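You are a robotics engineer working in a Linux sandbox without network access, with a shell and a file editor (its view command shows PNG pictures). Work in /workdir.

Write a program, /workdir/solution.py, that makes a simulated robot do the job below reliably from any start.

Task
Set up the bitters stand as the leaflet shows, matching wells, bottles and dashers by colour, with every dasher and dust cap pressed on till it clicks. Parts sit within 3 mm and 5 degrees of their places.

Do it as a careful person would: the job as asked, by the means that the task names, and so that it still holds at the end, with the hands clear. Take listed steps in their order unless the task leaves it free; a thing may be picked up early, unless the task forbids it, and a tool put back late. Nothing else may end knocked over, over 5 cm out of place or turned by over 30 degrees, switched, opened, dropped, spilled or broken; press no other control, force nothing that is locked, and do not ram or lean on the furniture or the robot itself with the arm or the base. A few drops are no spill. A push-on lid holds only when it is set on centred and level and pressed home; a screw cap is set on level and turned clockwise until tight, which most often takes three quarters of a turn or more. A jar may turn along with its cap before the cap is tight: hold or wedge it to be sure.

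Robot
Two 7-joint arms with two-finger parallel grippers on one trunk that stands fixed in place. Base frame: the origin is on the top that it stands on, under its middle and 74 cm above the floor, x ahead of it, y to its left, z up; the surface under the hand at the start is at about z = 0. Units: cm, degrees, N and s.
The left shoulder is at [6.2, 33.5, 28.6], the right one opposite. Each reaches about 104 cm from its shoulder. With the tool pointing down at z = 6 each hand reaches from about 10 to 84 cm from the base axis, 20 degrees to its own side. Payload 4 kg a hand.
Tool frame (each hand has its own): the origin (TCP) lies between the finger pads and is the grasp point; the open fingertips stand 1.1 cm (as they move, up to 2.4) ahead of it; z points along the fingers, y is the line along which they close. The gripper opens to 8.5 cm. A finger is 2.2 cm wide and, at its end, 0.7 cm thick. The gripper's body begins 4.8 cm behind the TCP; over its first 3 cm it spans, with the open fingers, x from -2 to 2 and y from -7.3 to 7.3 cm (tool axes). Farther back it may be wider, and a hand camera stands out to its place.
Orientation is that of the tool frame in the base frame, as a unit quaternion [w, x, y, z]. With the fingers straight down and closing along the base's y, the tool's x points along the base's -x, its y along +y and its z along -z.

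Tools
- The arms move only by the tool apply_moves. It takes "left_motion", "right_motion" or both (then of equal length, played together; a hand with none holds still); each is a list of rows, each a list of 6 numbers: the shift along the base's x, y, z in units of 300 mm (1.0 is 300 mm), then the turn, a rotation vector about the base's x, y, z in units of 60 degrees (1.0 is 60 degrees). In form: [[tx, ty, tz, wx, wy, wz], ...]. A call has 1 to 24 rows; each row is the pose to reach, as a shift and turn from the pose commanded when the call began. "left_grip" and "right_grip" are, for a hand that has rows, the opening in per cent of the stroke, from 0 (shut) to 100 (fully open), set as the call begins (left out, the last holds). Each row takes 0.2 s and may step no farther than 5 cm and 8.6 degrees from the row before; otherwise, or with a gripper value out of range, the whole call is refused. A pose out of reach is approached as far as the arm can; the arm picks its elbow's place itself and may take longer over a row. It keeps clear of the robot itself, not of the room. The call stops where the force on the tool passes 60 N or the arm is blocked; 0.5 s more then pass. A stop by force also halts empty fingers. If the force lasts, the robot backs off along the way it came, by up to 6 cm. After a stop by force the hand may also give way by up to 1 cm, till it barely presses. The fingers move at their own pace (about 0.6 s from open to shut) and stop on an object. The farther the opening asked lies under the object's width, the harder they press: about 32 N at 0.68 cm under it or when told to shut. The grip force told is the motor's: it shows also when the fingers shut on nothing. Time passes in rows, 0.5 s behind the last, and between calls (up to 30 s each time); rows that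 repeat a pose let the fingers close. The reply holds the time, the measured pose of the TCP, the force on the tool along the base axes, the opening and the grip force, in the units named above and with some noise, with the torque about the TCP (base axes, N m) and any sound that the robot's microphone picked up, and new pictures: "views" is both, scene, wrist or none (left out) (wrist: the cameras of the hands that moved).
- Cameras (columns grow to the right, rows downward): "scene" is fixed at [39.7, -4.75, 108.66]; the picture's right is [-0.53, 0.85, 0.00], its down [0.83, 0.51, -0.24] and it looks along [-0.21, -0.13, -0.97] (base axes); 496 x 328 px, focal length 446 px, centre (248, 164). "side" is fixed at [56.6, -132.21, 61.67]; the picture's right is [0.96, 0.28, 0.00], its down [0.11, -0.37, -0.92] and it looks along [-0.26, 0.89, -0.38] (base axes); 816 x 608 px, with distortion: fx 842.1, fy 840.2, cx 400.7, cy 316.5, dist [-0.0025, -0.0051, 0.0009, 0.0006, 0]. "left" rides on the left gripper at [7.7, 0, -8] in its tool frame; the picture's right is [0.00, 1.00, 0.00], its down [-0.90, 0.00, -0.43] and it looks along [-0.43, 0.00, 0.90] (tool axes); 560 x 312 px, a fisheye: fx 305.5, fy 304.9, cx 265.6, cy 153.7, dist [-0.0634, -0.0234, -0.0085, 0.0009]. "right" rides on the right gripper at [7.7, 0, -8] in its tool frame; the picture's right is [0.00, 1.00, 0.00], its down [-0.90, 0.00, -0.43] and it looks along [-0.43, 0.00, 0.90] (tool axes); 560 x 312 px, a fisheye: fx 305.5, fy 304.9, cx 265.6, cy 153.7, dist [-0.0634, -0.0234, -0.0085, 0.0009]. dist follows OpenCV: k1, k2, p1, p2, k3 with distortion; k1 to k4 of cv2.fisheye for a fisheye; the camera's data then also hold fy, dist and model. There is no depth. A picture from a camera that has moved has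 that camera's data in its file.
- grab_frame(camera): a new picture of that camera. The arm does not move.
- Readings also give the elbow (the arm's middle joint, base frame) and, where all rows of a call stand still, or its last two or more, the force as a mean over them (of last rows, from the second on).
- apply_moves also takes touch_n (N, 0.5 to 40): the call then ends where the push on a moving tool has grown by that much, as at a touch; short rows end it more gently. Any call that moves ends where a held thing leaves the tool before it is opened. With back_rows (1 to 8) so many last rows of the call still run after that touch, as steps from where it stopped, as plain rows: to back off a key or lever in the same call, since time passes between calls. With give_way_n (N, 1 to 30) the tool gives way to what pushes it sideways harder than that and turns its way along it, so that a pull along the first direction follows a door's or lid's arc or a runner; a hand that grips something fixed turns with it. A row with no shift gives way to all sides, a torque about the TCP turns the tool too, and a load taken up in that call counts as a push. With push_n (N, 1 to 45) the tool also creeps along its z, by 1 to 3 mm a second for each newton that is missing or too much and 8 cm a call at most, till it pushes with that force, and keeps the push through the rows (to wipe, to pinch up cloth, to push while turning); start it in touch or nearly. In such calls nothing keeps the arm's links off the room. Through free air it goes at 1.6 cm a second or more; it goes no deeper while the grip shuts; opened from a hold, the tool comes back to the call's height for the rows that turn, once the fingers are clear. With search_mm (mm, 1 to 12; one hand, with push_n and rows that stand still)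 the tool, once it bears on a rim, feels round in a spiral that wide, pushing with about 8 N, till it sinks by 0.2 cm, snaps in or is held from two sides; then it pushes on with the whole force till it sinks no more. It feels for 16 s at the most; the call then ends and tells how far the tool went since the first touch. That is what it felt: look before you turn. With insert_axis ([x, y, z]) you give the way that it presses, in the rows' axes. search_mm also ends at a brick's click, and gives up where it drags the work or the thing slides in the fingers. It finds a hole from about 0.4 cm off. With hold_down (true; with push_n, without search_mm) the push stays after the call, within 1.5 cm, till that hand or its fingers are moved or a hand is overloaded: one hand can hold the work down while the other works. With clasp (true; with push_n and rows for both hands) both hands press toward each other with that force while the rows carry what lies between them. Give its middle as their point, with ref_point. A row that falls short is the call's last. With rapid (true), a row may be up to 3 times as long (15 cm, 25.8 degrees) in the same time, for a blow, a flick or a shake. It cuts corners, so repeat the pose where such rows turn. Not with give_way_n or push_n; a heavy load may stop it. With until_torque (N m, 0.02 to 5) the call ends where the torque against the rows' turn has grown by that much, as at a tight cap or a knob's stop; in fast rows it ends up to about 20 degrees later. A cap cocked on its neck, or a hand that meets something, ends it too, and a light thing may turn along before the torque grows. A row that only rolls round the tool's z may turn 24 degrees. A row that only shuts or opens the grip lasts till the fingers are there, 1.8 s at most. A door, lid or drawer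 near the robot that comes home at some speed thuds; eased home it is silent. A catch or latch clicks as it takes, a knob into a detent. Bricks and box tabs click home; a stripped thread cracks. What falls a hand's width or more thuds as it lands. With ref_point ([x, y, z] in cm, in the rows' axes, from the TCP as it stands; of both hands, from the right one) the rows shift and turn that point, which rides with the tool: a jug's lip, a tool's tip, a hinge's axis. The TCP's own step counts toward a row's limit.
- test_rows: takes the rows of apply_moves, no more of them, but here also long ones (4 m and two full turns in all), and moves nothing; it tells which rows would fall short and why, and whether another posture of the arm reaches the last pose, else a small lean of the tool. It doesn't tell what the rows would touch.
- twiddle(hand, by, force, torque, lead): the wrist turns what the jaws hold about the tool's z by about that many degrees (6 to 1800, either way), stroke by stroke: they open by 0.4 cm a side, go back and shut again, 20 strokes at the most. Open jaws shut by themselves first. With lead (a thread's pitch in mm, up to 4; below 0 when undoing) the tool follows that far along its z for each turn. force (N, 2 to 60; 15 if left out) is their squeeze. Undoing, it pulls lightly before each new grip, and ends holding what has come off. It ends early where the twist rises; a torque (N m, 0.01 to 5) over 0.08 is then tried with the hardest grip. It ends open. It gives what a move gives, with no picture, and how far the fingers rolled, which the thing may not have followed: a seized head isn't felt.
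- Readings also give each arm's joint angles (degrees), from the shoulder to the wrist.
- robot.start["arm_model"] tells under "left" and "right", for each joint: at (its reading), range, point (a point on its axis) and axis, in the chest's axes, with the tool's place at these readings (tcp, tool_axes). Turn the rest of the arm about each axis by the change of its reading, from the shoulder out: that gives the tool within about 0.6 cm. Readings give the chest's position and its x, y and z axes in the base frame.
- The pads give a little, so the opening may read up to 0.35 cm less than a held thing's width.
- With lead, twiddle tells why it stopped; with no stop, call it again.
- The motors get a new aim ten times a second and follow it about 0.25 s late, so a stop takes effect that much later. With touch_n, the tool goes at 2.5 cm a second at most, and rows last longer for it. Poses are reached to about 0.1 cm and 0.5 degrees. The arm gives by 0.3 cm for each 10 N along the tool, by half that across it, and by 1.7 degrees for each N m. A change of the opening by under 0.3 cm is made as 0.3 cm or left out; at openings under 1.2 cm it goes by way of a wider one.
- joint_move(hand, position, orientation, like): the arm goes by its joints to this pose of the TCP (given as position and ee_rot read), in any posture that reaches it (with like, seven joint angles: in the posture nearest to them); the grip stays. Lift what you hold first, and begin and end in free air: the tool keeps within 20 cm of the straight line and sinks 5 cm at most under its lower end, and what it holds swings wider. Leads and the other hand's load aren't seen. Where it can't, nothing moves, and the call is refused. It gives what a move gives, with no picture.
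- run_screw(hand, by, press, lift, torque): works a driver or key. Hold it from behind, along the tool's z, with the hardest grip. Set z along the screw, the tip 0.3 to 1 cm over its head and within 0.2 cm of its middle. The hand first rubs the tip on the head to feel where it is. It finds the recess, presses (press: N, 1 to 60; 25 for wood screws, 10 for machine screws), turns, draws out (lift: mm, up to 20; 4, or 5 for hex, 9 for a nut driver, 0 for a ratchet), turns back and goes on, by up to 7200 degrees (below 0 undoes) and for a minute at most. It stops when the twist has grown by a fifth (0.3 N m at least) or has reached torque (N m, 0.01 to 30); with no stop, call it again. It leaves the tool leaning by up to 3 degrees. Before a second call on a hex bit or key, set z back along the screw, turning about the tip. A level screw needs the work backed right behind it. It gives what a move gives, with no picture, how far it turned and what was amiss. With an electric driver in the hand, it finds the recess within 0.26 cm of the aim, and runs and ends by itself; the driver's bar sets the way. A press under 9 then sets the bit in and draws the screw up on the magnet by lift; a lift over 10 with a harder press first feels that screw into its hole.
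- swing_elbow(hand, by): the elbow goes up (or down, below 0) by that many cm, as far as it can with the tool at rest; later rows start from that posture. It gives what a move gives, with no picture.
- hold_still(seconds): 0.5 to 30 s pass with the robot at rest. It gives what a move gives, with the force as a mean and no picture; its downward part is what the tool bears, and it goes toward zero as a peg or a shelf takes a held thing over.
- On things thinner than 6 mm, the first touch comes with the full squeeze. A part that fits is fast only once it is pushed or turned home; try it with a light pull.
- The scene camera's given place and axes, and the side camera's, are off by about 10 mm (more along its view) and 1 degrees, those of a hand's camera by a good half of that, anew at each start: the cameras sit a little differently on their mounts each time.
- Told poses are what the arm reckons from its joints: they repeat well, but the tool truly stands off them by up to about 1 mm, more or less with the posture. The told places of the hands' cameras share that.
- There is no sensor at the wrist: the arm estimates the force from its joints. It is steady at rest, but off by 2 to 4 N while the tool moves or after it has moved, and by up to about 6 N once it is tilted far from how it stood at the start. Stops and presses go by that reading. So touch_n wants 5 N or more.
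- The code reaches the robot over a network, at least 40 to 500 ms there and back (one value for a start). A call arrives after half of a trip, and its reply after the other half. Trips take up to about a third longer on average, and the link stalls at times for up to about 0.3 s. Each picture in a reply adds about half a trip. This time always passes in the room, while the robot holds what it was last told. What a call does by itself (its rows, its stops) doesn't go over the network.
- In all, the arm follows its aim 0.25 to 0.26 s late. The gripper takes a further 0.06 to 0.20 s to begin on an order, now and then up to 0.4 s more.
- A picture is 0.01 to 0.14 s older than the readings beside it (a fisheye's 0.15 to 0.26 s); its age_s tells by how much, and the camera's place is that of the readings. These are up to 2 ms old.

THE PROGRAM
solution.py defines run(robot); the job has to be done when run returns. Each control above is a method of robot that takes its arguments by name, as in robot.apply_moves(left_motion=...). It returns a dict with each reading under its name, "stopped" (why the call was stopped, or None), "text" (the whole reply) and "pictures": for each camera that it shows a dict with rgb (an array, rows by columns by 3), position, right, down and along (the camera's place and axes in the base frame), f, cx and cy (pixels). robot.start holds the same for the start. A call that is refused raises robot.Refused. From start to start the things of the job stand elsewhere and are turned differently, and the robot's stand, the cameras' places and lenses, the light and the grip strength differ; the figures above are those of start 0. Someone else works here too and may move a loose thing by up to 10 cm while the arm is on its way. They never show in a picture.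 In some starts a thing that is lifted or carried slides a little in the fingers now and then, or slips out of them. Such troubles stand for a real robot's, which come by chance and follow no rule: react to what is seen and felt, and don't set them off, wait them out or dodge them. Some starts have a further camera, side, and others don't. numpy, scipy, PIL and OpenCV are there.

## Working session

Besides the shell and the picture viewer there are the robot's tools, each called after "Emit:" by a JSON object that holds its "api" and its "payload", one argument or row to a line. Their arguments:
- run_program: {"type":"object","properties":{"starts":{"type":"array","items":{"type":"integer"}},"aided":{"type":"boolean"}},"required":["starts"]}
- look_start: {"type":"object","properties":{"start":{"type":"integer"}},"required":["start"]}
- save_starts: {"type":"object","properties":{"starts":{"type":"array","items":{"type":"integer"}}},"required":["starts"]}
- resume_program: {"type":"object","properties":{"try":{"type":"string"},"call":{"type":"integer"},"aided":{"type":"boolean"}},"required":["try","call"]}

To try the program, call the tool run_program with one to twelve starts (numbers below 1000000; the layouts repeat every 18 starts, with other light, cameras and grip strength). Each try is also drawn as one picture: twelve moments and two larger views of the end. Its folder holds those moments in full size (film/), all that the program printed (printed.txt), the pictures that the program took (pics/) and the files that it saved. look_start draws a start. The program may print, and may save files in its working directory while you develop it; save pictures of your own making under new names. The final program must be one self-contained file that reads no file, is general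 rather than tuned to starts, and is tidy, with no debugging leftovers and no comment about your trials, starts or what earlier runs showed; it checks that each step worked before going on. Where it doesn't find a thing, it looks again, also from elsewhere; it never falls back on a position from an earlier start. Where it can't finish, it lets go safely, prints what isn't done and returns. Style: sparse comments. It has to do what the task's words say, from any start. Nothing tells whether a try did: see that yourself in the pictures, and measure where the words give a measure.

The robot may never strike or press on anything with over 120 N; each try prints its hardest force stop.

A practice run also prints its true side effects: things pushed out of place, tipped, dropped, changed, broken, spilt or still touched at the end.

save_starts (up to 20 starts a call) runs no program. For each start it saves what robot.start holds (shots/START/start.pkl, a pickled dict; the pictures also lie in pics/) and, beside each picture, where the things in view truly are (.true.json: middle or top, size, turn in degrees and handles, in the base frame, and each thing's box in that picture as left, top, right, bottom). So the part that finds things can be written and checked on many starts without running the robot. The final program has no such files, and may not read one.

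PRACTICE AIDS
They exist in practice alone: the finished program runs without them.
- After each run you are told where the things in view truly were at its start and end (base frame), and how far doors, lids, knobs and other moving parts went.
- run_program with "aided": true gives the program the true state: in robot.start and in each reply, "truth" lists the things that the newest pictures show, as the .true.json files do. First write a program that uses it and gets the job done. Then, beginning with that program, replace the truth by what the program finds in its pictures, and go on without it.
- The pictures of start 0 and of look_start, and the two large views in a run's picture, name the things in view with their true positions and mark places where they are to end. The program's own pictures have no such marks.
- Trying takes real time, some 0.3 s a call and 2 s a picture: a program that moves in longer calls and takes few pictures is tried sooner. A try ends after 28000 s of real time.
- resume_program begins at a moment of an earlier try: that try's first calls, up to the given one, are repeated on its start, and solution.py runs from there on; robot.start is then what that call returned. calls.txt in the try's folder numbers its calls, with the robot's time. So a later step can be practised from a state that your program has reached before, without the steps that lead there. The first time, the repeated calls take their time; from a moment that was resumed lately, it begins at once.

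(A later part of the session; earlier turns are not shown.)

View /workdir/v/a.png

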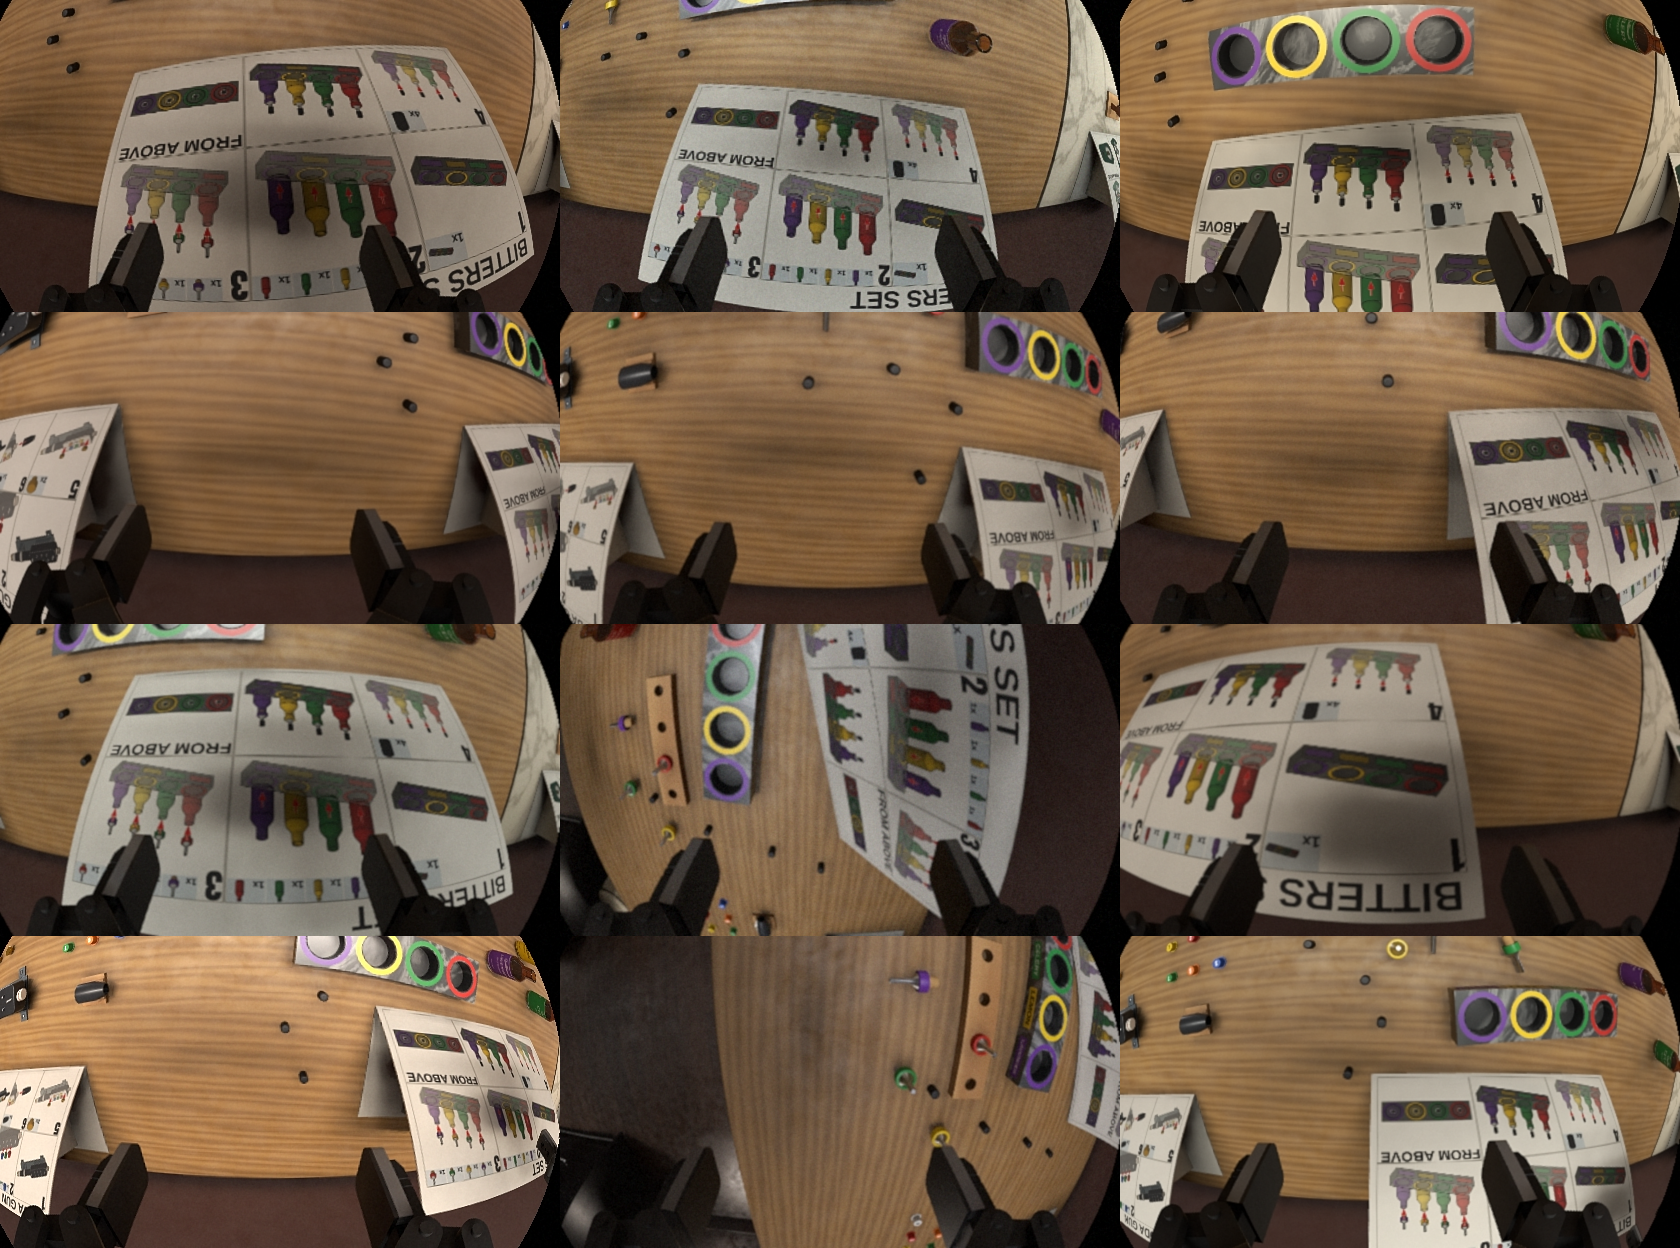

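```bash
cd /workdir; cat > solution.py <<'EOF'
import numpy as np, os, pickle, time
from scipy.spatial.transform import Rotation as Ro
def R_of(q): return Ro.from_quat([q[1],q[2],q[3],q[0]]).as_matrix()
def down(yaw): return Ro.from_euler('z',yaw,degrees=True).as_matrix()@np.diag([-1.,1,-1])
def run(robot):
    print(os.getcwd(), os.listdir('.'), [a for a in dir(robot) if not a.startswith('_')])
    S={'s':robot.start}
    def rows(h,p,R):
        s=S['s']; p0=np.array(s[h+'_position']); R0=R_of(s[h+'_ee_rot'])
        d=np.array(p)-p0; w=Ro.from_matrix(R@R0.T).as_rotvec(degrees=True)
        n=int(max(1,np.ceil(max(np.linalg.norm(d)/4.5,np.linalg.norm(w)/8))))
        return [list(np.r_[d/30,w/60]*(i+1)/n) for i in range(n)]
    def go(h,p,R,**k):
        r=robot.apply_moves(**{h+'_motion':rows(h,p,R)},**k); S['s']=r; return r
    print(robot.start['truth'])
    r=go('right',[35,-12,20],down(0),views='wrist'); print(r['text']); print({k:v for k,v in r.items() if k not in('text','pictures','truth')})
    print({k:v for k,v in r['pictures']['right'].items() if k!='rgb'})
    g=robot.grab_frame(camera='right'); print(g.keys(), g['text'])
    print({k:v for k,v in g['pictures']['right'].items() if k!='rgb'})
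    t=robot.test_rows(right_motion=[[-1,0,-0.5,0,0,0],[-1,-0.5,-0.5,0,0,0],[-1,-0.7,-0.5,0,0,0]]); print(t)
    t=robot.test_rows(right_motion=[[0,0,0,0,0,1],[0,0,0,0,0,2],[0,0,0,0,0,3],[0,0,0,0,0,4]]); print(t)
    t=robot.test_rows(right_motion=[[0,0,0,0,0,-1],[0,0,0,0,0,-2],[0,0,0,0,0,-3]]); print(t)
    t=robot.test_rows(right_motion=[[-0.8,0.4,0,0,0,0],[-1,0.4,0,0,0,0],[-1.15,0.4,0,0,0,0]]); print(t)
    for p,y in [([38.2,-12.3,12],0),([38.2,-12.3,9],0),([38.2,-12.3,9],-90),([32.8,-19.7,12],-90),([32.8,-19.7,5],-90),([32.8,-19.7,20],-45),([38,6,16],0),([35,10,22],0),([20.2,21.3,20],0),([20.2,21.3,16],0)]:
        r=go('right',p,down(y))
        r=robot.hold_still(seconds=0.5); S['s']=r
        g=robot.grab_frame(camera='right')
        print(p,y,r['t'],r['right_position'],r['right_ee_rot'],r['right_joint angles'],r['stopped'],g['pictures']['right']['position'])
    print(r['text'])
EOF
```

```text
(no output)
```

Emit:
{"api": "run_program", "payload": {
  "starts": [9],
  "aided": true
}}

```text
start 9: the program ran to its end; ended at 32 s after 36 calls; force stops 0; side effects: none; picture: runs/003_start9/film.png
truly, at the start (base frame, cm): bitters stand middle [42.2, 11.5, 2.1], turned 85.0 degrees; red bitters bottle middle [35.0, 39.2, 6.8], turned -104.0 degrees; green bitters bottle middle [32.2, 47.8, 6.8], turned 88.0 degrees; yellow bitters bottle middle [19.4, 51.0, 6.8], turned -134.0 degrees; purple bitters bottle middle [20.2, 21.3, 6.8], turned -5.0 degrees; red dasher middle [11.8, -2.7, 3.0], turned -1.0 degrees; dust cap middle [31.8, -4.9, 1.1], turned 161.0 degrees; green dasher middle [27.3, 17.2, 3.0], turned -117.0 degrees; dust cap middle [32.8, -19.7, 1.1], turned 58.0 degrees; yellow dasher middle [38.2, -12.3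, 3.0], turned -106.0 degrees; dust cap middle [46.1, -8.9, 1.1], turned -153.0 degrees; purple dasher middle [20.4, 5.4, 3.0], turned -123.0 degrees; dust cap middle [45.0, -18.9, 1.1], turned 32.0 degrees; leaflet middle [60.1, 13.9, 13.3], turned -89.0 degrees; drying block middle [22.3, -12.0, 1.0], turned -90.0 degrees
truly, at the end (base frame, cm): bitters stand middle [42.2, 11.5, 2.1], turned 85.0 degrees; red bitters bottle middle [35.0, 39.2, 6.8], turned -104.0 degrees; green bitters bottle middle [32.2, 47.8, 6.8], turned 88.0 degrees; yellow bitters bottle middle [19.4, 51.0, 6.8], turned -134.0 degrees; purple bitters bottle middle [20.2, 21.3, 6.8], turned -5.0 degrees; red dasher middle [11.8, -2.7, 3.0], turned -1.0 degrees; dust cap middle [31.8, -4.9, 1.1], turned 161.0 degrees; green dasher middle [27.3, 17.2, 3.0], turned -117.0 degrees; dust cap middle [32.8, -19.7, 1.1], turned 58.0 degrees; yellow dasher middle [38.2, -12.3, 3.0], turned -106.0 degrees; dust cap middle [46.1, -8.9, 1.1], turned -153.0 degrees; purple dasher middle [20.4, 5.4, 3.0], turned -123.0 degrees; dust cap middle [45.0, -18.9, 1.1], turned 32.0 degrees; leaflet middle [60.1, 13.9, 13.3], turned -89.0 degrees; drying block middle [22.3, -12.0, 1.0], turned -90.0 degrees
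, 2.0]}, {'name': 'leaflet', 'centre': [60.1, 13.9, 13.3], 'size': [42.0, 19.3, 26.5], 'yaw': -89.0, 'tilt': 0, 'foot_top_z': [0.0, 26.5]}, {'name': 'blue button', 'centre': [27.6, -39.0, 0.9], 'size': [1.9, 1.9, 1.7], 'yaw': -90.0, 'tilt': 0, 'foot_top_z': [0.0, 1.7]}], 'pictures': {}}
[38.2, -12.3, 12] 0 4.3 [38.1, -12.32, 12.02] [-0.001, 0.0, 1.0, 0.0] [22.0, 25.8, -14.1, 113.9, 9.2, 41.3, 138.3] None [ 30.37 -12.36  20.03]
[38.2, -12.3, 9] 0 6.5 [38.24, -12.3, 9.01] [0.003, 0.0, 1.0, -0.001] [24.3, 29.1, -11.4, 115.9, 9.9, 35.6, 137.6] None [ 30.46 -12.33  16.99]
[38.2, -12.3, 9] -90 11.0 [38.21, -12.33, 8.98] [0.001, 0.709, 0.705, 0.0] [42.0, 28.7, 12.9, 116.4, -10.4, 36.0, 67.5] None [38.22 -4.69 16.97]
[32.8, -19.7, 12] -90 13.5 [32.81, -19.64, 11.98] [0.0, 0.706, 0.708, 0.0] [37.5, 16.8, 13.8, 129.2, -7.0, 34.7, 71.7] None [ 32.75 -12.    20.  ]
[32.8, -19.7, 5] -90 15.9 [32.8, -19.76, 5.06] [0.0, 0.708, 0.706, 0.001] [33.6, 27.9, 10.0, 133.6, -14.6, 19.4, 78.8] None [ 32.77 -12.12  13.1 ]
[32.8, -19.7, 20] -45 19.4 [32.78, -19.67, 19.96] [-0.001, 0.381, 0.925, -0.001] [29.1, 7.1, 3.3, 121.0, -0.5, 52.1, 109.7] None [ 27.31 -14.29  27.97]
[38, 6, 16] 0 22.6 [38.06, 5.98, 15.95] [0.001, 0.004, 1.0, 0.001] [45.6, 34.6, -7.7, 87.2, 5.1, 58.4, 125.0] None [30.27  5.98 23.97]
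[35, 10, 22] 0 25.0 [34.96, 10.04, 22.01] [0.0, -0.001, 1.0, 0.001] [50.6, 32.8, -9.1, 78.4, 5.2, 69.2, 120.1] None [27.23  9.96 30.03]
[20.2, 21.3, 20] 0 28.7 [20.22, 21.23, 20.05] [0.001, -0.001, 1.0, 0.0] [70.6, 39.3, -8.8, 70.2, 6.0, 70.8, 100.8] None [12.47 21.16 28.03]
[20.2, 21.3, 16] 0 31.6 [20.18, 21.33, 15.97] [-0.002, -0.002, 1.0, -0.003] [70.3, 41.9, -9.1, 73.3, 6.5, 65.7, 100.4] None [12.48 21.27 24.02]
t: 31.6
left_position: [49.65, 31.45, 29.14]
left_ee_rot: [0.004, 0.0, 1.0, 0.0]
left_contact_force: [-0.1, -0.3, 0.1]
left_mean force: [-0.12, -0.35, 0.18]
left_wrist_torque: [0.08, -0.06, -0.11]
left_opening: 8.51
left_gripper_force: 0.0
left_joint angles: [-36.1, 29.6, -60.8, 86.0, 26.1, 79.3, 153.8]
left_elbow: [21.9, 45.71, 65.38]
right_position: [20.18, 21.33, 15.97]
right_ee_rot: [-0.002, -0.002, 1.0, -0.003]
right_contact_force: [-0.3, -0.5, 0.6]
right_mean force: [-0.37, -0.53, 0.65]
right_wrist_torque: [0.06, 0.02, 0.14]
right_opening: 8.51
right_gripper_force: 0.0
right_joint angles: [70.3, 41.9, -9.1, 73.3, 6.5, 65.7, 100.4]
right_elbow: [16.02, -6.8, 60.0]
chest position: [-0.01, -0.01, 28.59]
chest axes: [[1.0, 0.0, 0.0], [0.0, 1.0, 0.0], [0.0, 0.0, 1.0]]
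```

```bash
cd /workdir; ls runs/003_start9 runs/003_start9/pics | head -60; cat runs/003_start9/calls.txt | head; python3 - <<'EOF'
import re
t=open('runs/003_start9/printed.txt').read()
t=re.sub(r"'truth': \[.*?\}\]", "'truth':...", t)
for l in t.split('\n')[:60]:
    if not l.startswith(('left_','right_','chest')): print(l[:1500])
EOF
python3 -c "
from PIL import Image
import glob
fs=sorted(glob.glob('runs/003_start9/pics/*right.png'))[-10:]
W=Image.new('RGB',(560*3,312*4))
for k,f in enumerate(fs):
    W.paste(Image.open(f),((k%3)*560,(k//3)*312))
W.save('/workdir/v/a.png')
"
```

```text
runs/003_start9:
calls.txt
film
film.png
pics
printed.txt
solution.py

runs/003_start9/pics:
000_left.json
000_left.png
000_right.json
000_right.png
000_scene.json
000_scene.png
000_side.json
000_side.png
001_right.json
001_right.png
002_right.json
002_right.png
009_right.json
009_right.png
013_right.json
013_right.png
017_right.json
017_right.png
020_right.json
020_right.png
023_right.json
023_right.png
027_right.json
027_right.png
031_right.json
031_right.png
034_right.json
034_right.png
038_right.json
038_right.png
041_right.json
041_right.png
1 1.2 s apply_moves
2 1.4 s grab_frame
3 1.6 s test_rows
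4 1.8 s test_rows
5 1.9 s test_rows
6 2.0 s test_rows
7 3.1 s apply_moves
8 4.3 s hold_still
9 4.4 s grab_frame
10 5.3 s apply_moves
/workdir/runs/003_start9 ['.link', 'solution.py', 'printed.txt', 'pics'] ['Refused', 'start']
[{'name': 'bitters stand', 'centre': [42.2, 11.5, 2.1], 'size': [29.6, 7.4, 4.2], 'yaw': 85.0, 'tilt': 0, 'foot_top_z': [0.0, 4.2]}, {'name': 'red bitters bottle', 'centre': [35.0, 39.2, 6.8], 'size': [4.7, 4.7, 13.5], 'yaw': -104.0, 'tilt': 0, 'foot_top_z': [0.0, 13.5]}, {'name': 'green bitters bottle', 'centre': [32.2, 47.8, 6.8], 'size': [4.7, 4.7, 13.5], 'yaw': 88.0, 'tilt': 0, 'foot_top_z': [0.0, 13.5]}, {'name': 'yellow bitters bottle', 'centre': [19.4, 51.0, 6.8], 'size': [4.7, 4.7, 13.5], 'yaw': -134.0, 'tilt': 0, 'foot_top_z': [0.0, 13.5]}, {'name': 'purple bitters bottle', 'centre': [20.2, 21.3, 6.8], 'size': [4.7, 4.7, 13.5], 'yaw': -5.0, 'tilt': 0, 'foot_top_z': [0.0, 13.5]}, {'name': 'red dasher', 'centre': [11.8, -2.7, 3.0], 'size': [2.7, 2.7, 5.9], 'yaw': -1.0, 'tilt': 0, 'foot_top_z': [0.0, 5.9]}, {'name': 'dust cap', 'centre': [31.8, -4.9, 1.1], 'size': [1.3, 1.3, 2.1], 'yaw': 161.0, 'tilt': 0, 'foot_top_z': [0.0, 2.1]}, {'name': 'green dasher', 'centre': [27.3, 17.2, 3.0], 'size': [2.7, 2.7, 5.9], 'yaw': -117.0, 'tilt': 0, 'foot_top_z': [0.0, 5.9]}, {'name': 'dust cap', 'centre': [32.8, -19.7, 1.1], 'size': [1.3, 1.3, 2.1], 'yaw': 58.0, 'tilt': 0, 'foot_top_z': [0.0, 2.1]}, {'name': 'yellow dasher', 'centre': [38.2, -12.3, 3.0], 'size': [2.7, 2.7, 5.9], 'yaw': -106.0, 'tilt': 0, 'foot_top_z': [0.0, 5.9]}, {'name': 'dust cap', 'centre': [46.1, -8.9, 1.1], 'size': [1.3, 1.3, 2.1], 'yaw': -153.0, 'tilt': 0, 'foot_top_z': [0.0, 2.1]}, {'name': 'purple dasher', '
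t: 1.2
right joints allow a turn about the tool's z of: [360.0, -40.0]
{'stopped': None, 't': 1.2, 'left_position': [49.63, 31.46, 29.14], 'left_ee_rot': [0.004, 0.0, 1.0, 0.0], 'left_contact_force': [0.0, 0.0, -0.1], 'left_wrist_torque': [0.01, -0.01, 0.01], 'left_opening': 8.51, 'left_gripper_force': 0.1, 'left_joint angles': [-36.2, 29.6, -60.9, 86.0, 26.1, 79.3, 153.8], 'left_elbow': [21.91, 45.7, 65.51], 'right_position': [35.04, -11.98, 19.99], 'right_ee_rot': [-0.001, -0.001, 1.0, 0.0], 'right_contact_force': [0.3, -1.0, 2.0], 'right_wrist_torque': [0.16, 0.23, 0.08], 'right_opening': 8.51, 'right_gripper_force': 0.0, 'right_joint angles': [22.7, 15.2, -15.9, 111.1, 5.0, 54.4, 139.0], 'right_elbow': [16.3, -29.29, 69.2], "right joints allow a turn about the tool's z of": [360.0, -40.0], 'chest position': [-0.01, -0.01, 28.59], 'chest axes': [[1.0, 0.0, 0.0], [0.0, 1.0, 0.0], [0.0, 0.0, 1.0]]}
{'position': array([ 27.32, -12.07,  28.05]), 'right': array([3.e-04, 1.e+00, 3.e-04]), 'down': array([ 9.041e-01, -4.000e-04,  4.274e-01]), 'along': array([ 4.274e-01,  1.000e-04, -9.041e-01]), 'f': 305.5, 'cx': 265.6, 'cy': 153.7, 'fy': 304.9, 'dist': array([-0.0634, -0.0234, -0.0085,  0.0009]), 'model': 'fisheye', 'age_s': 0.186}
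dict_keys(['stopped', 'text', 'taken', 'truth', 'pictures']) taken
{'position': array([ 27.3 , -12.08,  28.04]), 'right': array([6.e-04, 1.e+00, 4.e-04]), 'down': array([ 9.040e-01, -7.000e-04,  4.276e-01]), 'along': array([ 4.276e-01,  1.000e-04, -9.040e-01]), 'f': 305.5, 'cx': 265.6, 'cy': 153.7, 'fy': 304.9, 'dist': array([-0.0634, -0.0234, -0.0085,  0.0009]), 'model': 'fisheye', 'age_s': 0.186}
{'stopped': None, 'text': 'right hand would fall short: row 1, 2, 3 (row 1: joint 4 at its end (1 is at the shoulder); short by 4.7 cm and 0.0 degrees; no clear posture reaches the last pose from here)', 'right hand would fall short': 'row 1, 2, 3 (row 1: joint 4 at its end (1 is at the shoulder); short by 4.7 cm and 0.0 degrees; no clear posture reaches the last pose from here)', 'truth':..., 'pictures': {}}
{'stopped': None, 'text': 'right hand would fall short: row 2, 3, 4 (row 2: joint 6, 7 at its end (1 is at the shoulder); short by 0.1 cm and 8.0 degrees; another posture of the arm reaches the last pose)', 'right hand would fall short': 'row 2, 3, 4 (row 2: joint 6, 7 at its end (1 is at the shoulder); short by 0.1 cm and 8.0 degrees; another posture of the arm reaches the last pose)', 'truth':..., 'pictures': {}}
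{'stopped': None, 'text': 'every row is in reach', 'every row is in reach': '', 'truth':..., 'pictures': {}}
{'stopped': None, 'text': "right hand would fall short: row 2, 3 (row 2: the arm would meet the robot's body; short by 1.5 cm and 0.0 degrees; no clear posture reaches the last pose from here; it does with the tool turned by [-30.0, 0.0, 0.0] degrees about the base axes)", 'right hand would fall short': "row 2, 3 (row 2: the arm would meet the robot's body; short by 1.5 cm and 0.0 degrees; no clear posture reaches the last pose from here; it does with the tool turned by [-30.0, 0.0, 0.0] degrees about the base axes)", 'truth':..., 'pictures': {}}
[38.2, -12.3, 12] 0 4.3 [38.1, -12.32, 12.02] [-0.001, 0.0, 1.0, 0.0] [22.0, 25.8, -14.1, 113.9, 9.2, 41.3, 138.3] None [ 30.37 -12.36  20.03]
[38.2, -12.3, 9] 0 6.5 [38.24, -12.3, 9.01] [0.003, 0.0, 1.0, -0.001] [24.3, 29.1, -11.4, 115.9, 9.9, 35.6, 137.6] None [ 30.46 -12.33  16.99]
[38.2, -12.3, 9] -90 11.0 [38.21, -12.33, 8.98] [0.001, 0.709, 0.705, 0.0] [42.0, 28.7, 12.9, 116.4, -10.4, 36.0, 67.5] None [38.22 -4.69 16.97]
[32.8, -19.7, 12] -90 13.5 [32.81, -19.64, 11.98] [0.0, 0.706, 0.708, 0.0] [37.5, 16.8, 13.8, 129.2, -7.0, 34.7, 71.7] None [ 32.75 -12.    20.  ]
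[32.8, -19.7, 5] -90 15.9 [32.8, -19.76, 5.06] [0.0, 0.708, 0.706, 0.001] [33.6, 27.9, 10.0, 133.6, -14.6, 19.4, 78.8] None [ 32.77 -12.12  13.1 ]
[32.8, -19.7, 20] -45 19.4 [32.78, -19.67, 19.96] [-0.001, 0.381, 0.925, -0.001] [29.1, 7.1, 3.3, 121.0, -0.5, 52.1, 109.7] None [ 27.31 -14.29  27.97]
[38, 6, 16] 0 22.6 [38.06, 5.98, 15.95] [0.001, 0.004, 1.0, 0.001] [45.6, 34.6, -7.7, 87.2, 5.1, 58.4, 125.0] None [30.27  5.98 23.97]
[35, 10, 22] 0 25.0 [34.96, 10.04, 22.01] [0.0, -0.001, 1.0, 0.001] [50.6, 32.8, -9.1, 78.4, 5.2, 69.2, 120.1] None [27.23  9.96 30.03]
[20.2, 21.3, 20] 0 28.7 [20.22, 21.23, 20.05] [0.001, -0.001, 1.0, 0.0] [70.6, 39.3, -8.8, 70.2, 6.0, 70.8, 100.8] None [12.47 21.16 28.03]
[20.2, 21.3, 16] 0 31.6 [20.18, 21.33, 15.97] [-0.002, -0.002, 1.0, -0.003] [70.3, 41.9, -9.1, 73.3, 6.5, 65.7, 100.4] None [12.48 21.27 24.02]
t: 31.6
```

View /workdir/v/a.png

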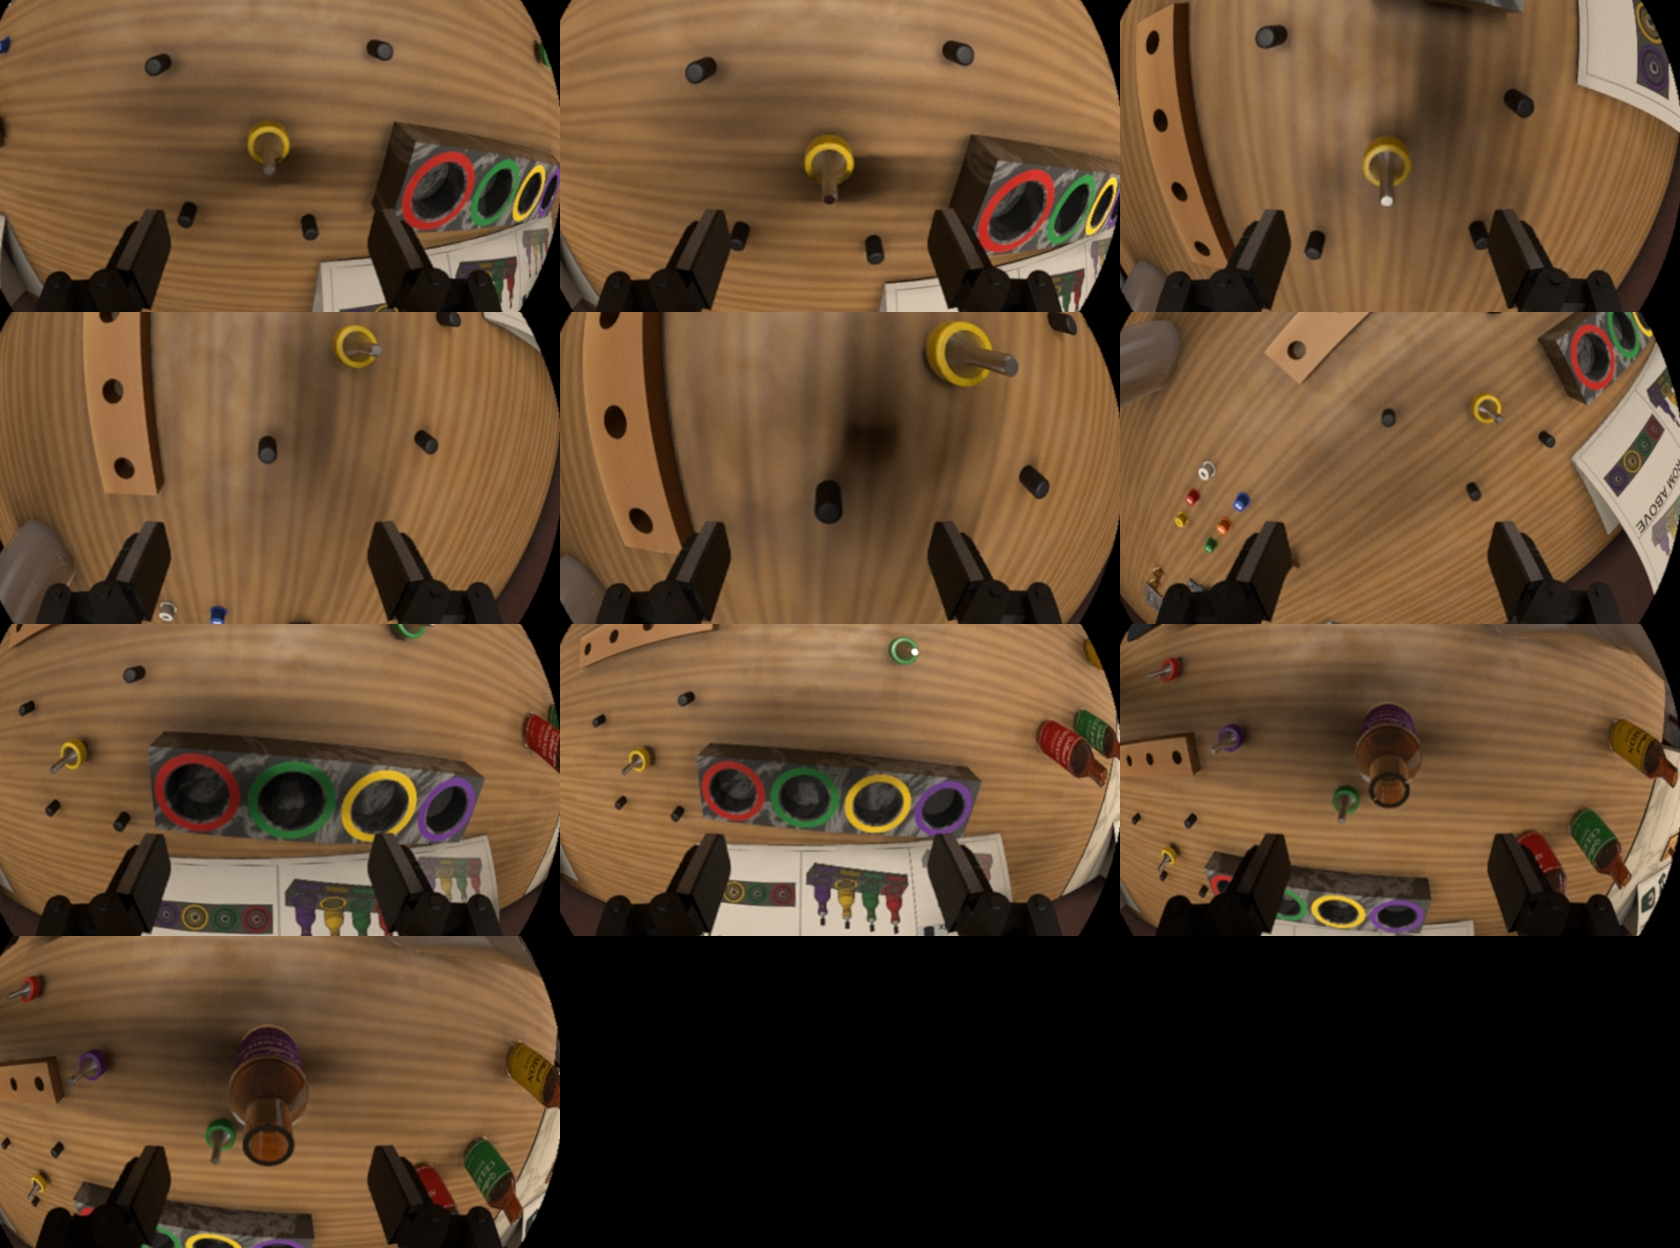

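```bash
cd /workdir; cat > dev.py <<'EOF'
import numpy as np, json, cv2, pickle, glob
from scipy.spatial.transform import Rotation as Ro
np.set_printoptions(precision=3,suppress=True,linewidth=200)
def load(f):
    d=json.load(open(f.replace('.png','.json'))); d={k:(np.array(v) if isinstance(v,list) else v) for k,v in d.items()}
    d['rgb']=cv2.imread(f)[...,::-1].copy(); return d
def proj(p,P):
    P=np.asarray(P,float)-p['position']; x,y,z=P@p['right'],P@p['down'],P@p['along']
    k=p.get('dist')
    if p.get('model')=='fisheye':
        r=np.hypot(x,y)+1e-9; t=np.arctan2(r,z); t2=t*t; s=t*(1+t2*(k[0]+t2*(k[1]+t2*(k[2]+t2*k[3]))))/r; a,b=x*s,y*s
    else:
        a,b=x/z,y/z
        if k is not None:
            r=a*a+b*b; s=1+r*(k[0]+r*(k[1]+r*k[4])); a,b=a*s+2*k[2]*a*b+k[3]*(r+2*a*a),b*s+k[2]*(r+2*b*b)+2*k[3]*a*b
    return np.stack([p['cx']+p['f']*a,p['cy']+p.get('fy',p['f'])*b],-1)
def truth(s):
    T={}
    for f in glob.glob(f'/workdir/shots/{s}/pics/*.true.json'):
        for t in json.load(open(f))['things']: T[(t['name'],tuple(t['centre']))]=t
    return list(T.values())
def plane(p,c,w,z0,z1,ppc=60,grid=1):
    "picture resampled on the vertical plane through c facing the camera"
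    d=np.array(c[:2])-p['position'][:2]; d/=np.linalg.norm(d); u=np.array([d[1],-d[0],0])
    U,Z=np.meshgrid(np.arange(-w,w,1/ppc),np.arange(z1,z0,-1/ppc))
    uv=proj(p,np.array([c[0],c[1],0])+U[...,None]*u+Z[...,None]*np.array([0,0,1.])).astype('f4')
    im=cv2.remap(p['rgb'],uv[...,0],uv[...,1],cv2.INTER_CUBIC)
    im=(255*(im/255.)**0.7).astype('u1'); o=im.copy()
    for z in np.arange(np.ceil(z0),z1,grid):
        y=int((z1-z)*ppc); cv2.line(o,(0,y),(im.shape[1],y),(0,255,255),1); cv2.putText(im,'%g'%z,(2,y),0,.45,(255,255,255),1)
    for x in np.arange(-np.floor(w),w,grid): cv2.line(o,(int((x+w)*ppc),0),(int((x+w)*ppc),im.shape[0]),(0,255,255),1)
    return cv2.addWeighted(im,.75,o,.25,0)
def save(im,f='a'): cv2.imwrite(f'/workdir/v/{f}.png',np.ascontiguousarray(im[...,::-1]))
def tile(ims,n):
    h=max(i.shape[0] for i in ims); w=max(i.shape[1] for i in ims)
    W=np.zeros((h*((len(ims)+n-1)//n),w*n,3),'u1')
    for k,i in enumerate(ims): W[k//n*h:k//n*h+i.shape[0],k%n*w:k%n*w+i.shape[1]]=i
    return W
EOF
python3 -c "
from dev import *
p=load('shots/16/pics/000_side.png'); a=plane(p,[29.0,36.9],4,-2,16,55)
p=load('shots/16/pics/000_side.png'); a=plane(p,[23.8,28.1],4,-2,16,55)
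p=load('shots/4/pics/000_side.png'); b=plane(p,[28.3,-28.5],3,-2,8,99); c=plane(p,[42.6,-32.9],3,-2,8,99)
save(np.hstack([a,b,c]))
"
```

```text
(no output)
```

View /workdir/v/a.png

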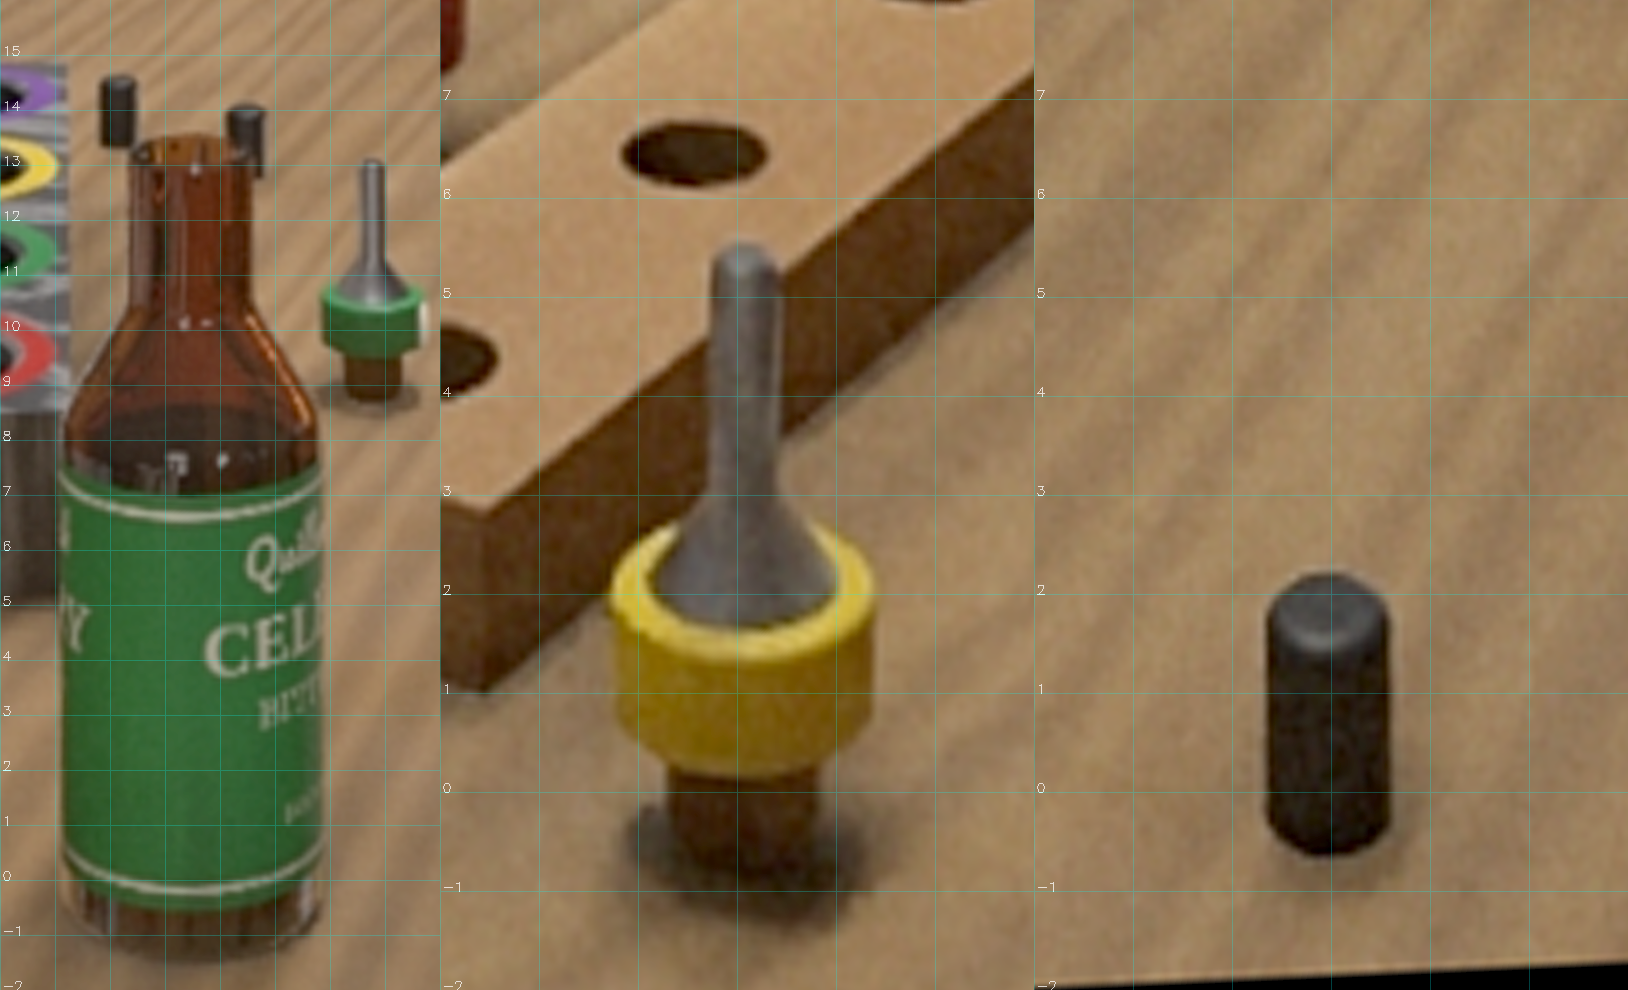

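```bash
cd /workdir; cat >> dev.py <<'EOF'
def top(p,c,yaw,wx,wy,z,ppc=40):
    u=np.array([np.cos(np.radians(yaw)),np.sin(np.radians(yaw)),0]); v=np.array([-u[1],u[0],0])
    U,V=np.meshgrid(np.arange(-wx,wx,1/ppc),np.arange(wy,-wy,-1/ppc))
    uv=proj(p,np.array([c[0],c[1],z])+U[...,None]*u+V[...,None]*v).astype('f4')
    im=cv2.remap(p['rgb'],uv[...,0],uv[...,1],cv2.INTER_CUBIC); o=im.copy()
    for x in np.arange(-np.floor(wx),wx,1): cv2.line(o,(int((x+wx)*ppc),0),(int((x+wx)*ppc),im.shape[0]),(0,255,255),1); cv2.putText(im,'%g'%x,(int((x+wx)*ppc),12),0,.4,(255,255,255),1)
    for y in np.arange(-np.floor(wy),wy,1): cv2.line(o,(0,int((y+wy)*ppc)),(im.shape[1],int((y+wy)*ppc)),(0,255,255),1)
    return cv2.addWeighted(im,.8,o,.2,0)
EOF
python3 -c "
from dev import *
p=load('runs/003_start9/pics/034_right.png'); a=top(p,[42.2,11.5],85,16,5,4.2,50)
p=load('shots/16/pics/000_side.png')
print(p['position'])
p=load('shots/17/pics/000_side.png'); st=pickle.load(open('shots/17/start.pkl','rb'))
p=load('shots/4/pics/000_side.png'); st=pickle.load(open('shots/4/start.pkl','rb'))
b=plane(load('shots/0/pics/000_side.png'),[42.61,-46],14,28,62,28,2)
c=plane(load('shots/10/pics/000_scene.png'),[48.23,-25.17],14,23,57,28,2)
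W=np.zeros((500+b.shape[0],1600,3),'u1'); W[:500]=a; W[500:,:b.shape[1]]=b; W[500:,800:800+c.shape[1]]=c
save(W)
"
```

```text
[ 8.37 91.47 32.28]
```

View /workdir/v/a.png

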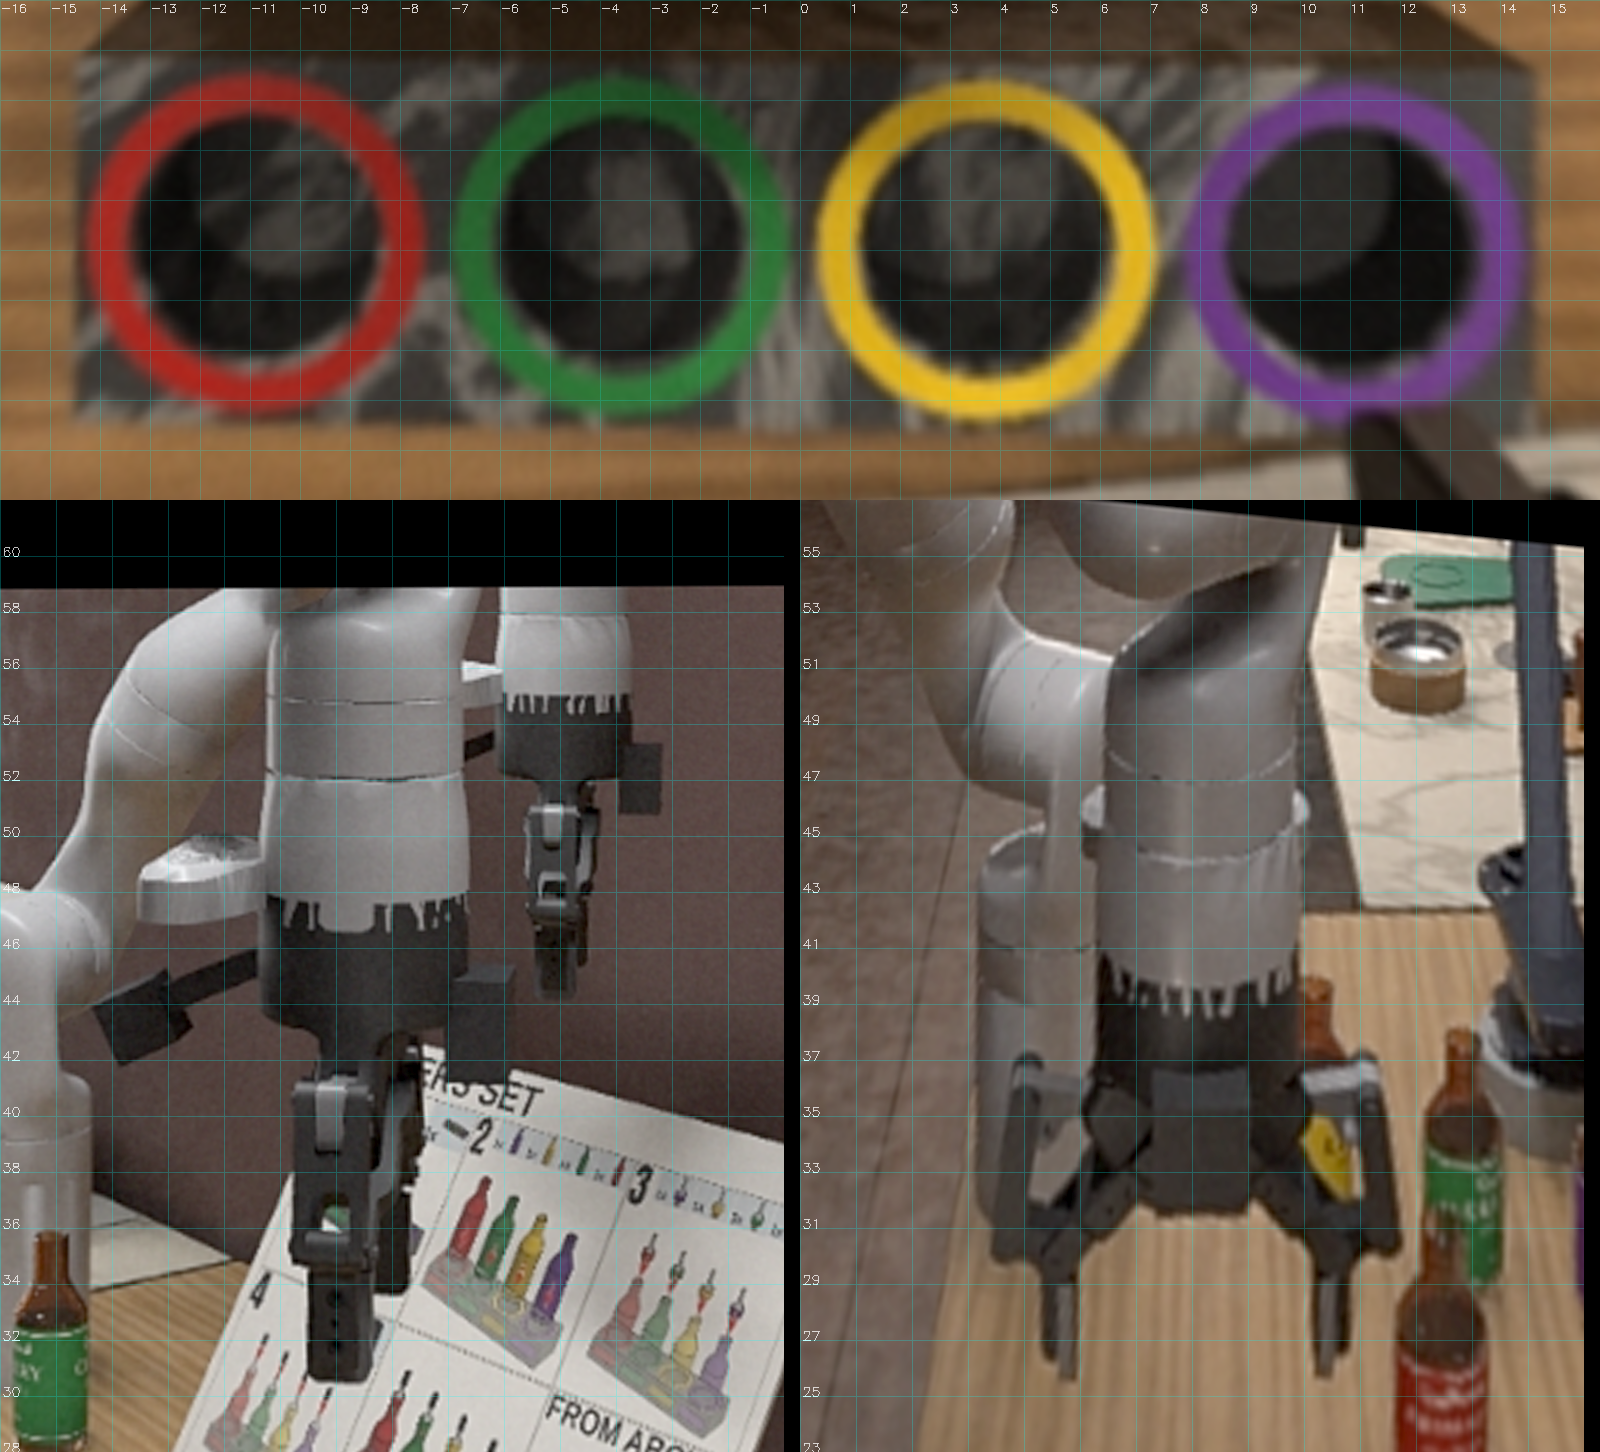

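```bash
cd /workdir; cat > exp.py <<'EOF'
import numpy as np
from scipy.spatial.transform import Rotation as Ro
np.set_printoptions(precision=2,suppress=True,linewidth=200)
def R_of(q): return Ro.from_quat([q[1],q[2],q[3],q[0]]).as_matrix()
def down(yaw,tilt=0): return Ro.from_euler('z',yaw,degrees=True).as_matrix()@Ro.from_euler('y',tilt,degrees=True).as_matrix()@np.diag([-1.,1,-1])
STD=('stopped','t','text','pictures','truth','chest position','chest axes')
class X:
    def __init__(s,robot): s.r=robot; s.s=robot.start; s.T=robot.start.get('truth')
    def pose(s,h): return np.array(s.s[h+'_position']),R_of(s.s[h+'_ee_rot'])
    def rows(s,h,p,R,step=4.5,n=1):
        p0,R0=s.pose(h)
        d=np.array(p)-p0; w=Ro.from_matrix(R@R0.T).as_rotvec(degrees=True)
        n=int(max(n,np.ceil(max(np.linalg.norm(d)/step,np.linalg.norm(w)/8))))
        return [list(np.r_[d/30,w/60]*(i+1)/n) for i in range(n)]
    def go(s,h,p,R=None,grip=None,step=4.5,n=1,hold=0,**k):
        if R is None: R=s.pose(h)[1]
        if grip is not None: k[h+'_grip']=grip/8.5*100
        rows=s.rows(h,p,R,step,n); rows=rows+[rows[-1]]*hold
        s.s=s.r.apply_moves(**{h+'_motion':rows},**k); return s.s
    def still(s,h,n=3,grip=None,**k):
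        if grip is not None: k[h+'_grip']=grip/8.5*100
        s.s=s.r.apply_moves(**{h+'_motion':[[0]*6]*n},**k); return s.s
    def log(s,h,tag):
        r=s.s; R=R_of(r[h+'_ee_rot'])
        print(tag,'t',r['t'],r[h+'_position'],'z',R[:,2].round(3),'F',r[h+'_contact_force'],'w',r[h+'_opening'],r[h+'_gripper_force'],r['stopped'],{k:v for k,v in r.items() if k not in STD and not k.startswith(('left','right'))})
    def see(s,h,*names):
        g=s.r.grab_frame(camera=h); s.T=g['truth']
        for t in s.T:
            if any(n in t['name'] for n in names): print('   ',t['name'],t['centre'],t['tilt'],t['foot_top_z'])
    def find(s,n): return [t for t in s.T if t['name']==n]
EOF
cat > solution.py <<'EOF'
import sys; sys.path.insert(0,'/workdir')
from exp import *
def run(robot):
    x=X(robot); h='right'; R=down(0)
    st=x.find('bitters stand')[0]; a=np.radians(st['yaw']); W=np.array(st['centre'][:2])+11.1*np.array([np.cos(a),np.sin(a)])
    print(W)
    b=np.array([20.2,21.3])
    x.go(h,[*b,25],R,grip=5); x.go(h,[*b,18],R); x.go(h,[*b,13.3],R,step=2); x.log(h,'at')
    x.still(h,3,grip=0); x.log(h,'shut')
    x.go(h,[*b,20.3],R); x.log(h,'up'); x.see(h,'purple bitters')
    x.go(h,[*W,20.3],R); x.go(h,[*W,18.2],R); x.log(h,'over'); x.see(h,'purple bitters')
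    x.go(h,[*W,12.5],R,step=1,touch_n=8); x.log(h,'down'); x.see(h,'purple bitters')
    x.still(h,3,grip=5); x.log(h,'open'); x.go(h,[*W,22],R); x.see(h,'purple bitters')
    B=np.array(x.find('purple bitters bottle')[0]['centre'][:2]); top=x.find('purple bitters bottle')[0]['foot_top_z'][1]
    d=np.array([20.4,5.4])
    x.go(h,[*d,22],R); x.go(h,[*d,8],R); x.go(h,[*d,3.5],R,step=2); x.log(h,'at')
    x.still(h,3,grip=0); x.log(h,'shut')
    x.go(h,[*d,22],R); x.see(h,'purple dasher'); x.go(h,[*B,22],R); x.go(h,[*B,top+3.5+.5],R); x.log(h,'over'); x.see(h,'purple')
    for i in range(3):
        x.go(h,[*B,top+3.5+.5],R); x.log(h,'fine')
    for f in (6,10,10,10):
        x.go(h,[*B,top+3.5-2.4],R,step=.3,touch_n=f); x.log(h,'press'); x.see(h,'purple')
    print(x.s['text'][-600:])
    x.still(h,3,grip=5); x.log(h,'open'); x.go(h,[*B,26],R); x.see(h,'purple')
    D=np.array(x.find('purple dasher')[0]['centre'][:2]); top=x.find('purple dasher')[0]['foot_top_z'][1]
    c=np.array([31.8,-4.9])
    x.go(h,[*c,26],R,grip=3); x.go(h,[*c,6],R); x.go(h,[*c,3.1],R,step=2); x.log(h,'at')
    x.still(h,3,grip=0); x.log(h,'shut')
    x.go(h,[*c,25],R); x.see(h,'cap'); x.go(h,[*D,25],R); x.go(h,[*D,top+3.1+.5],R); x.go(h,[*D,top+3.1+.5],R); x.log(h,'over'); x.see(h,'purple','cap')
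    for f in (6,10,10):
        x.go(h,[*D,top+3.1-2.4],R,step=.3,touch_n=f); x.log(h,'press'); x.see(h,'cap')
    x.still(h,3,grip=3); x.log(h,'open'); x.go(h,[*D,26],R); x.see(h,'purple','cap')
EOF
```

```text
(no output)
```

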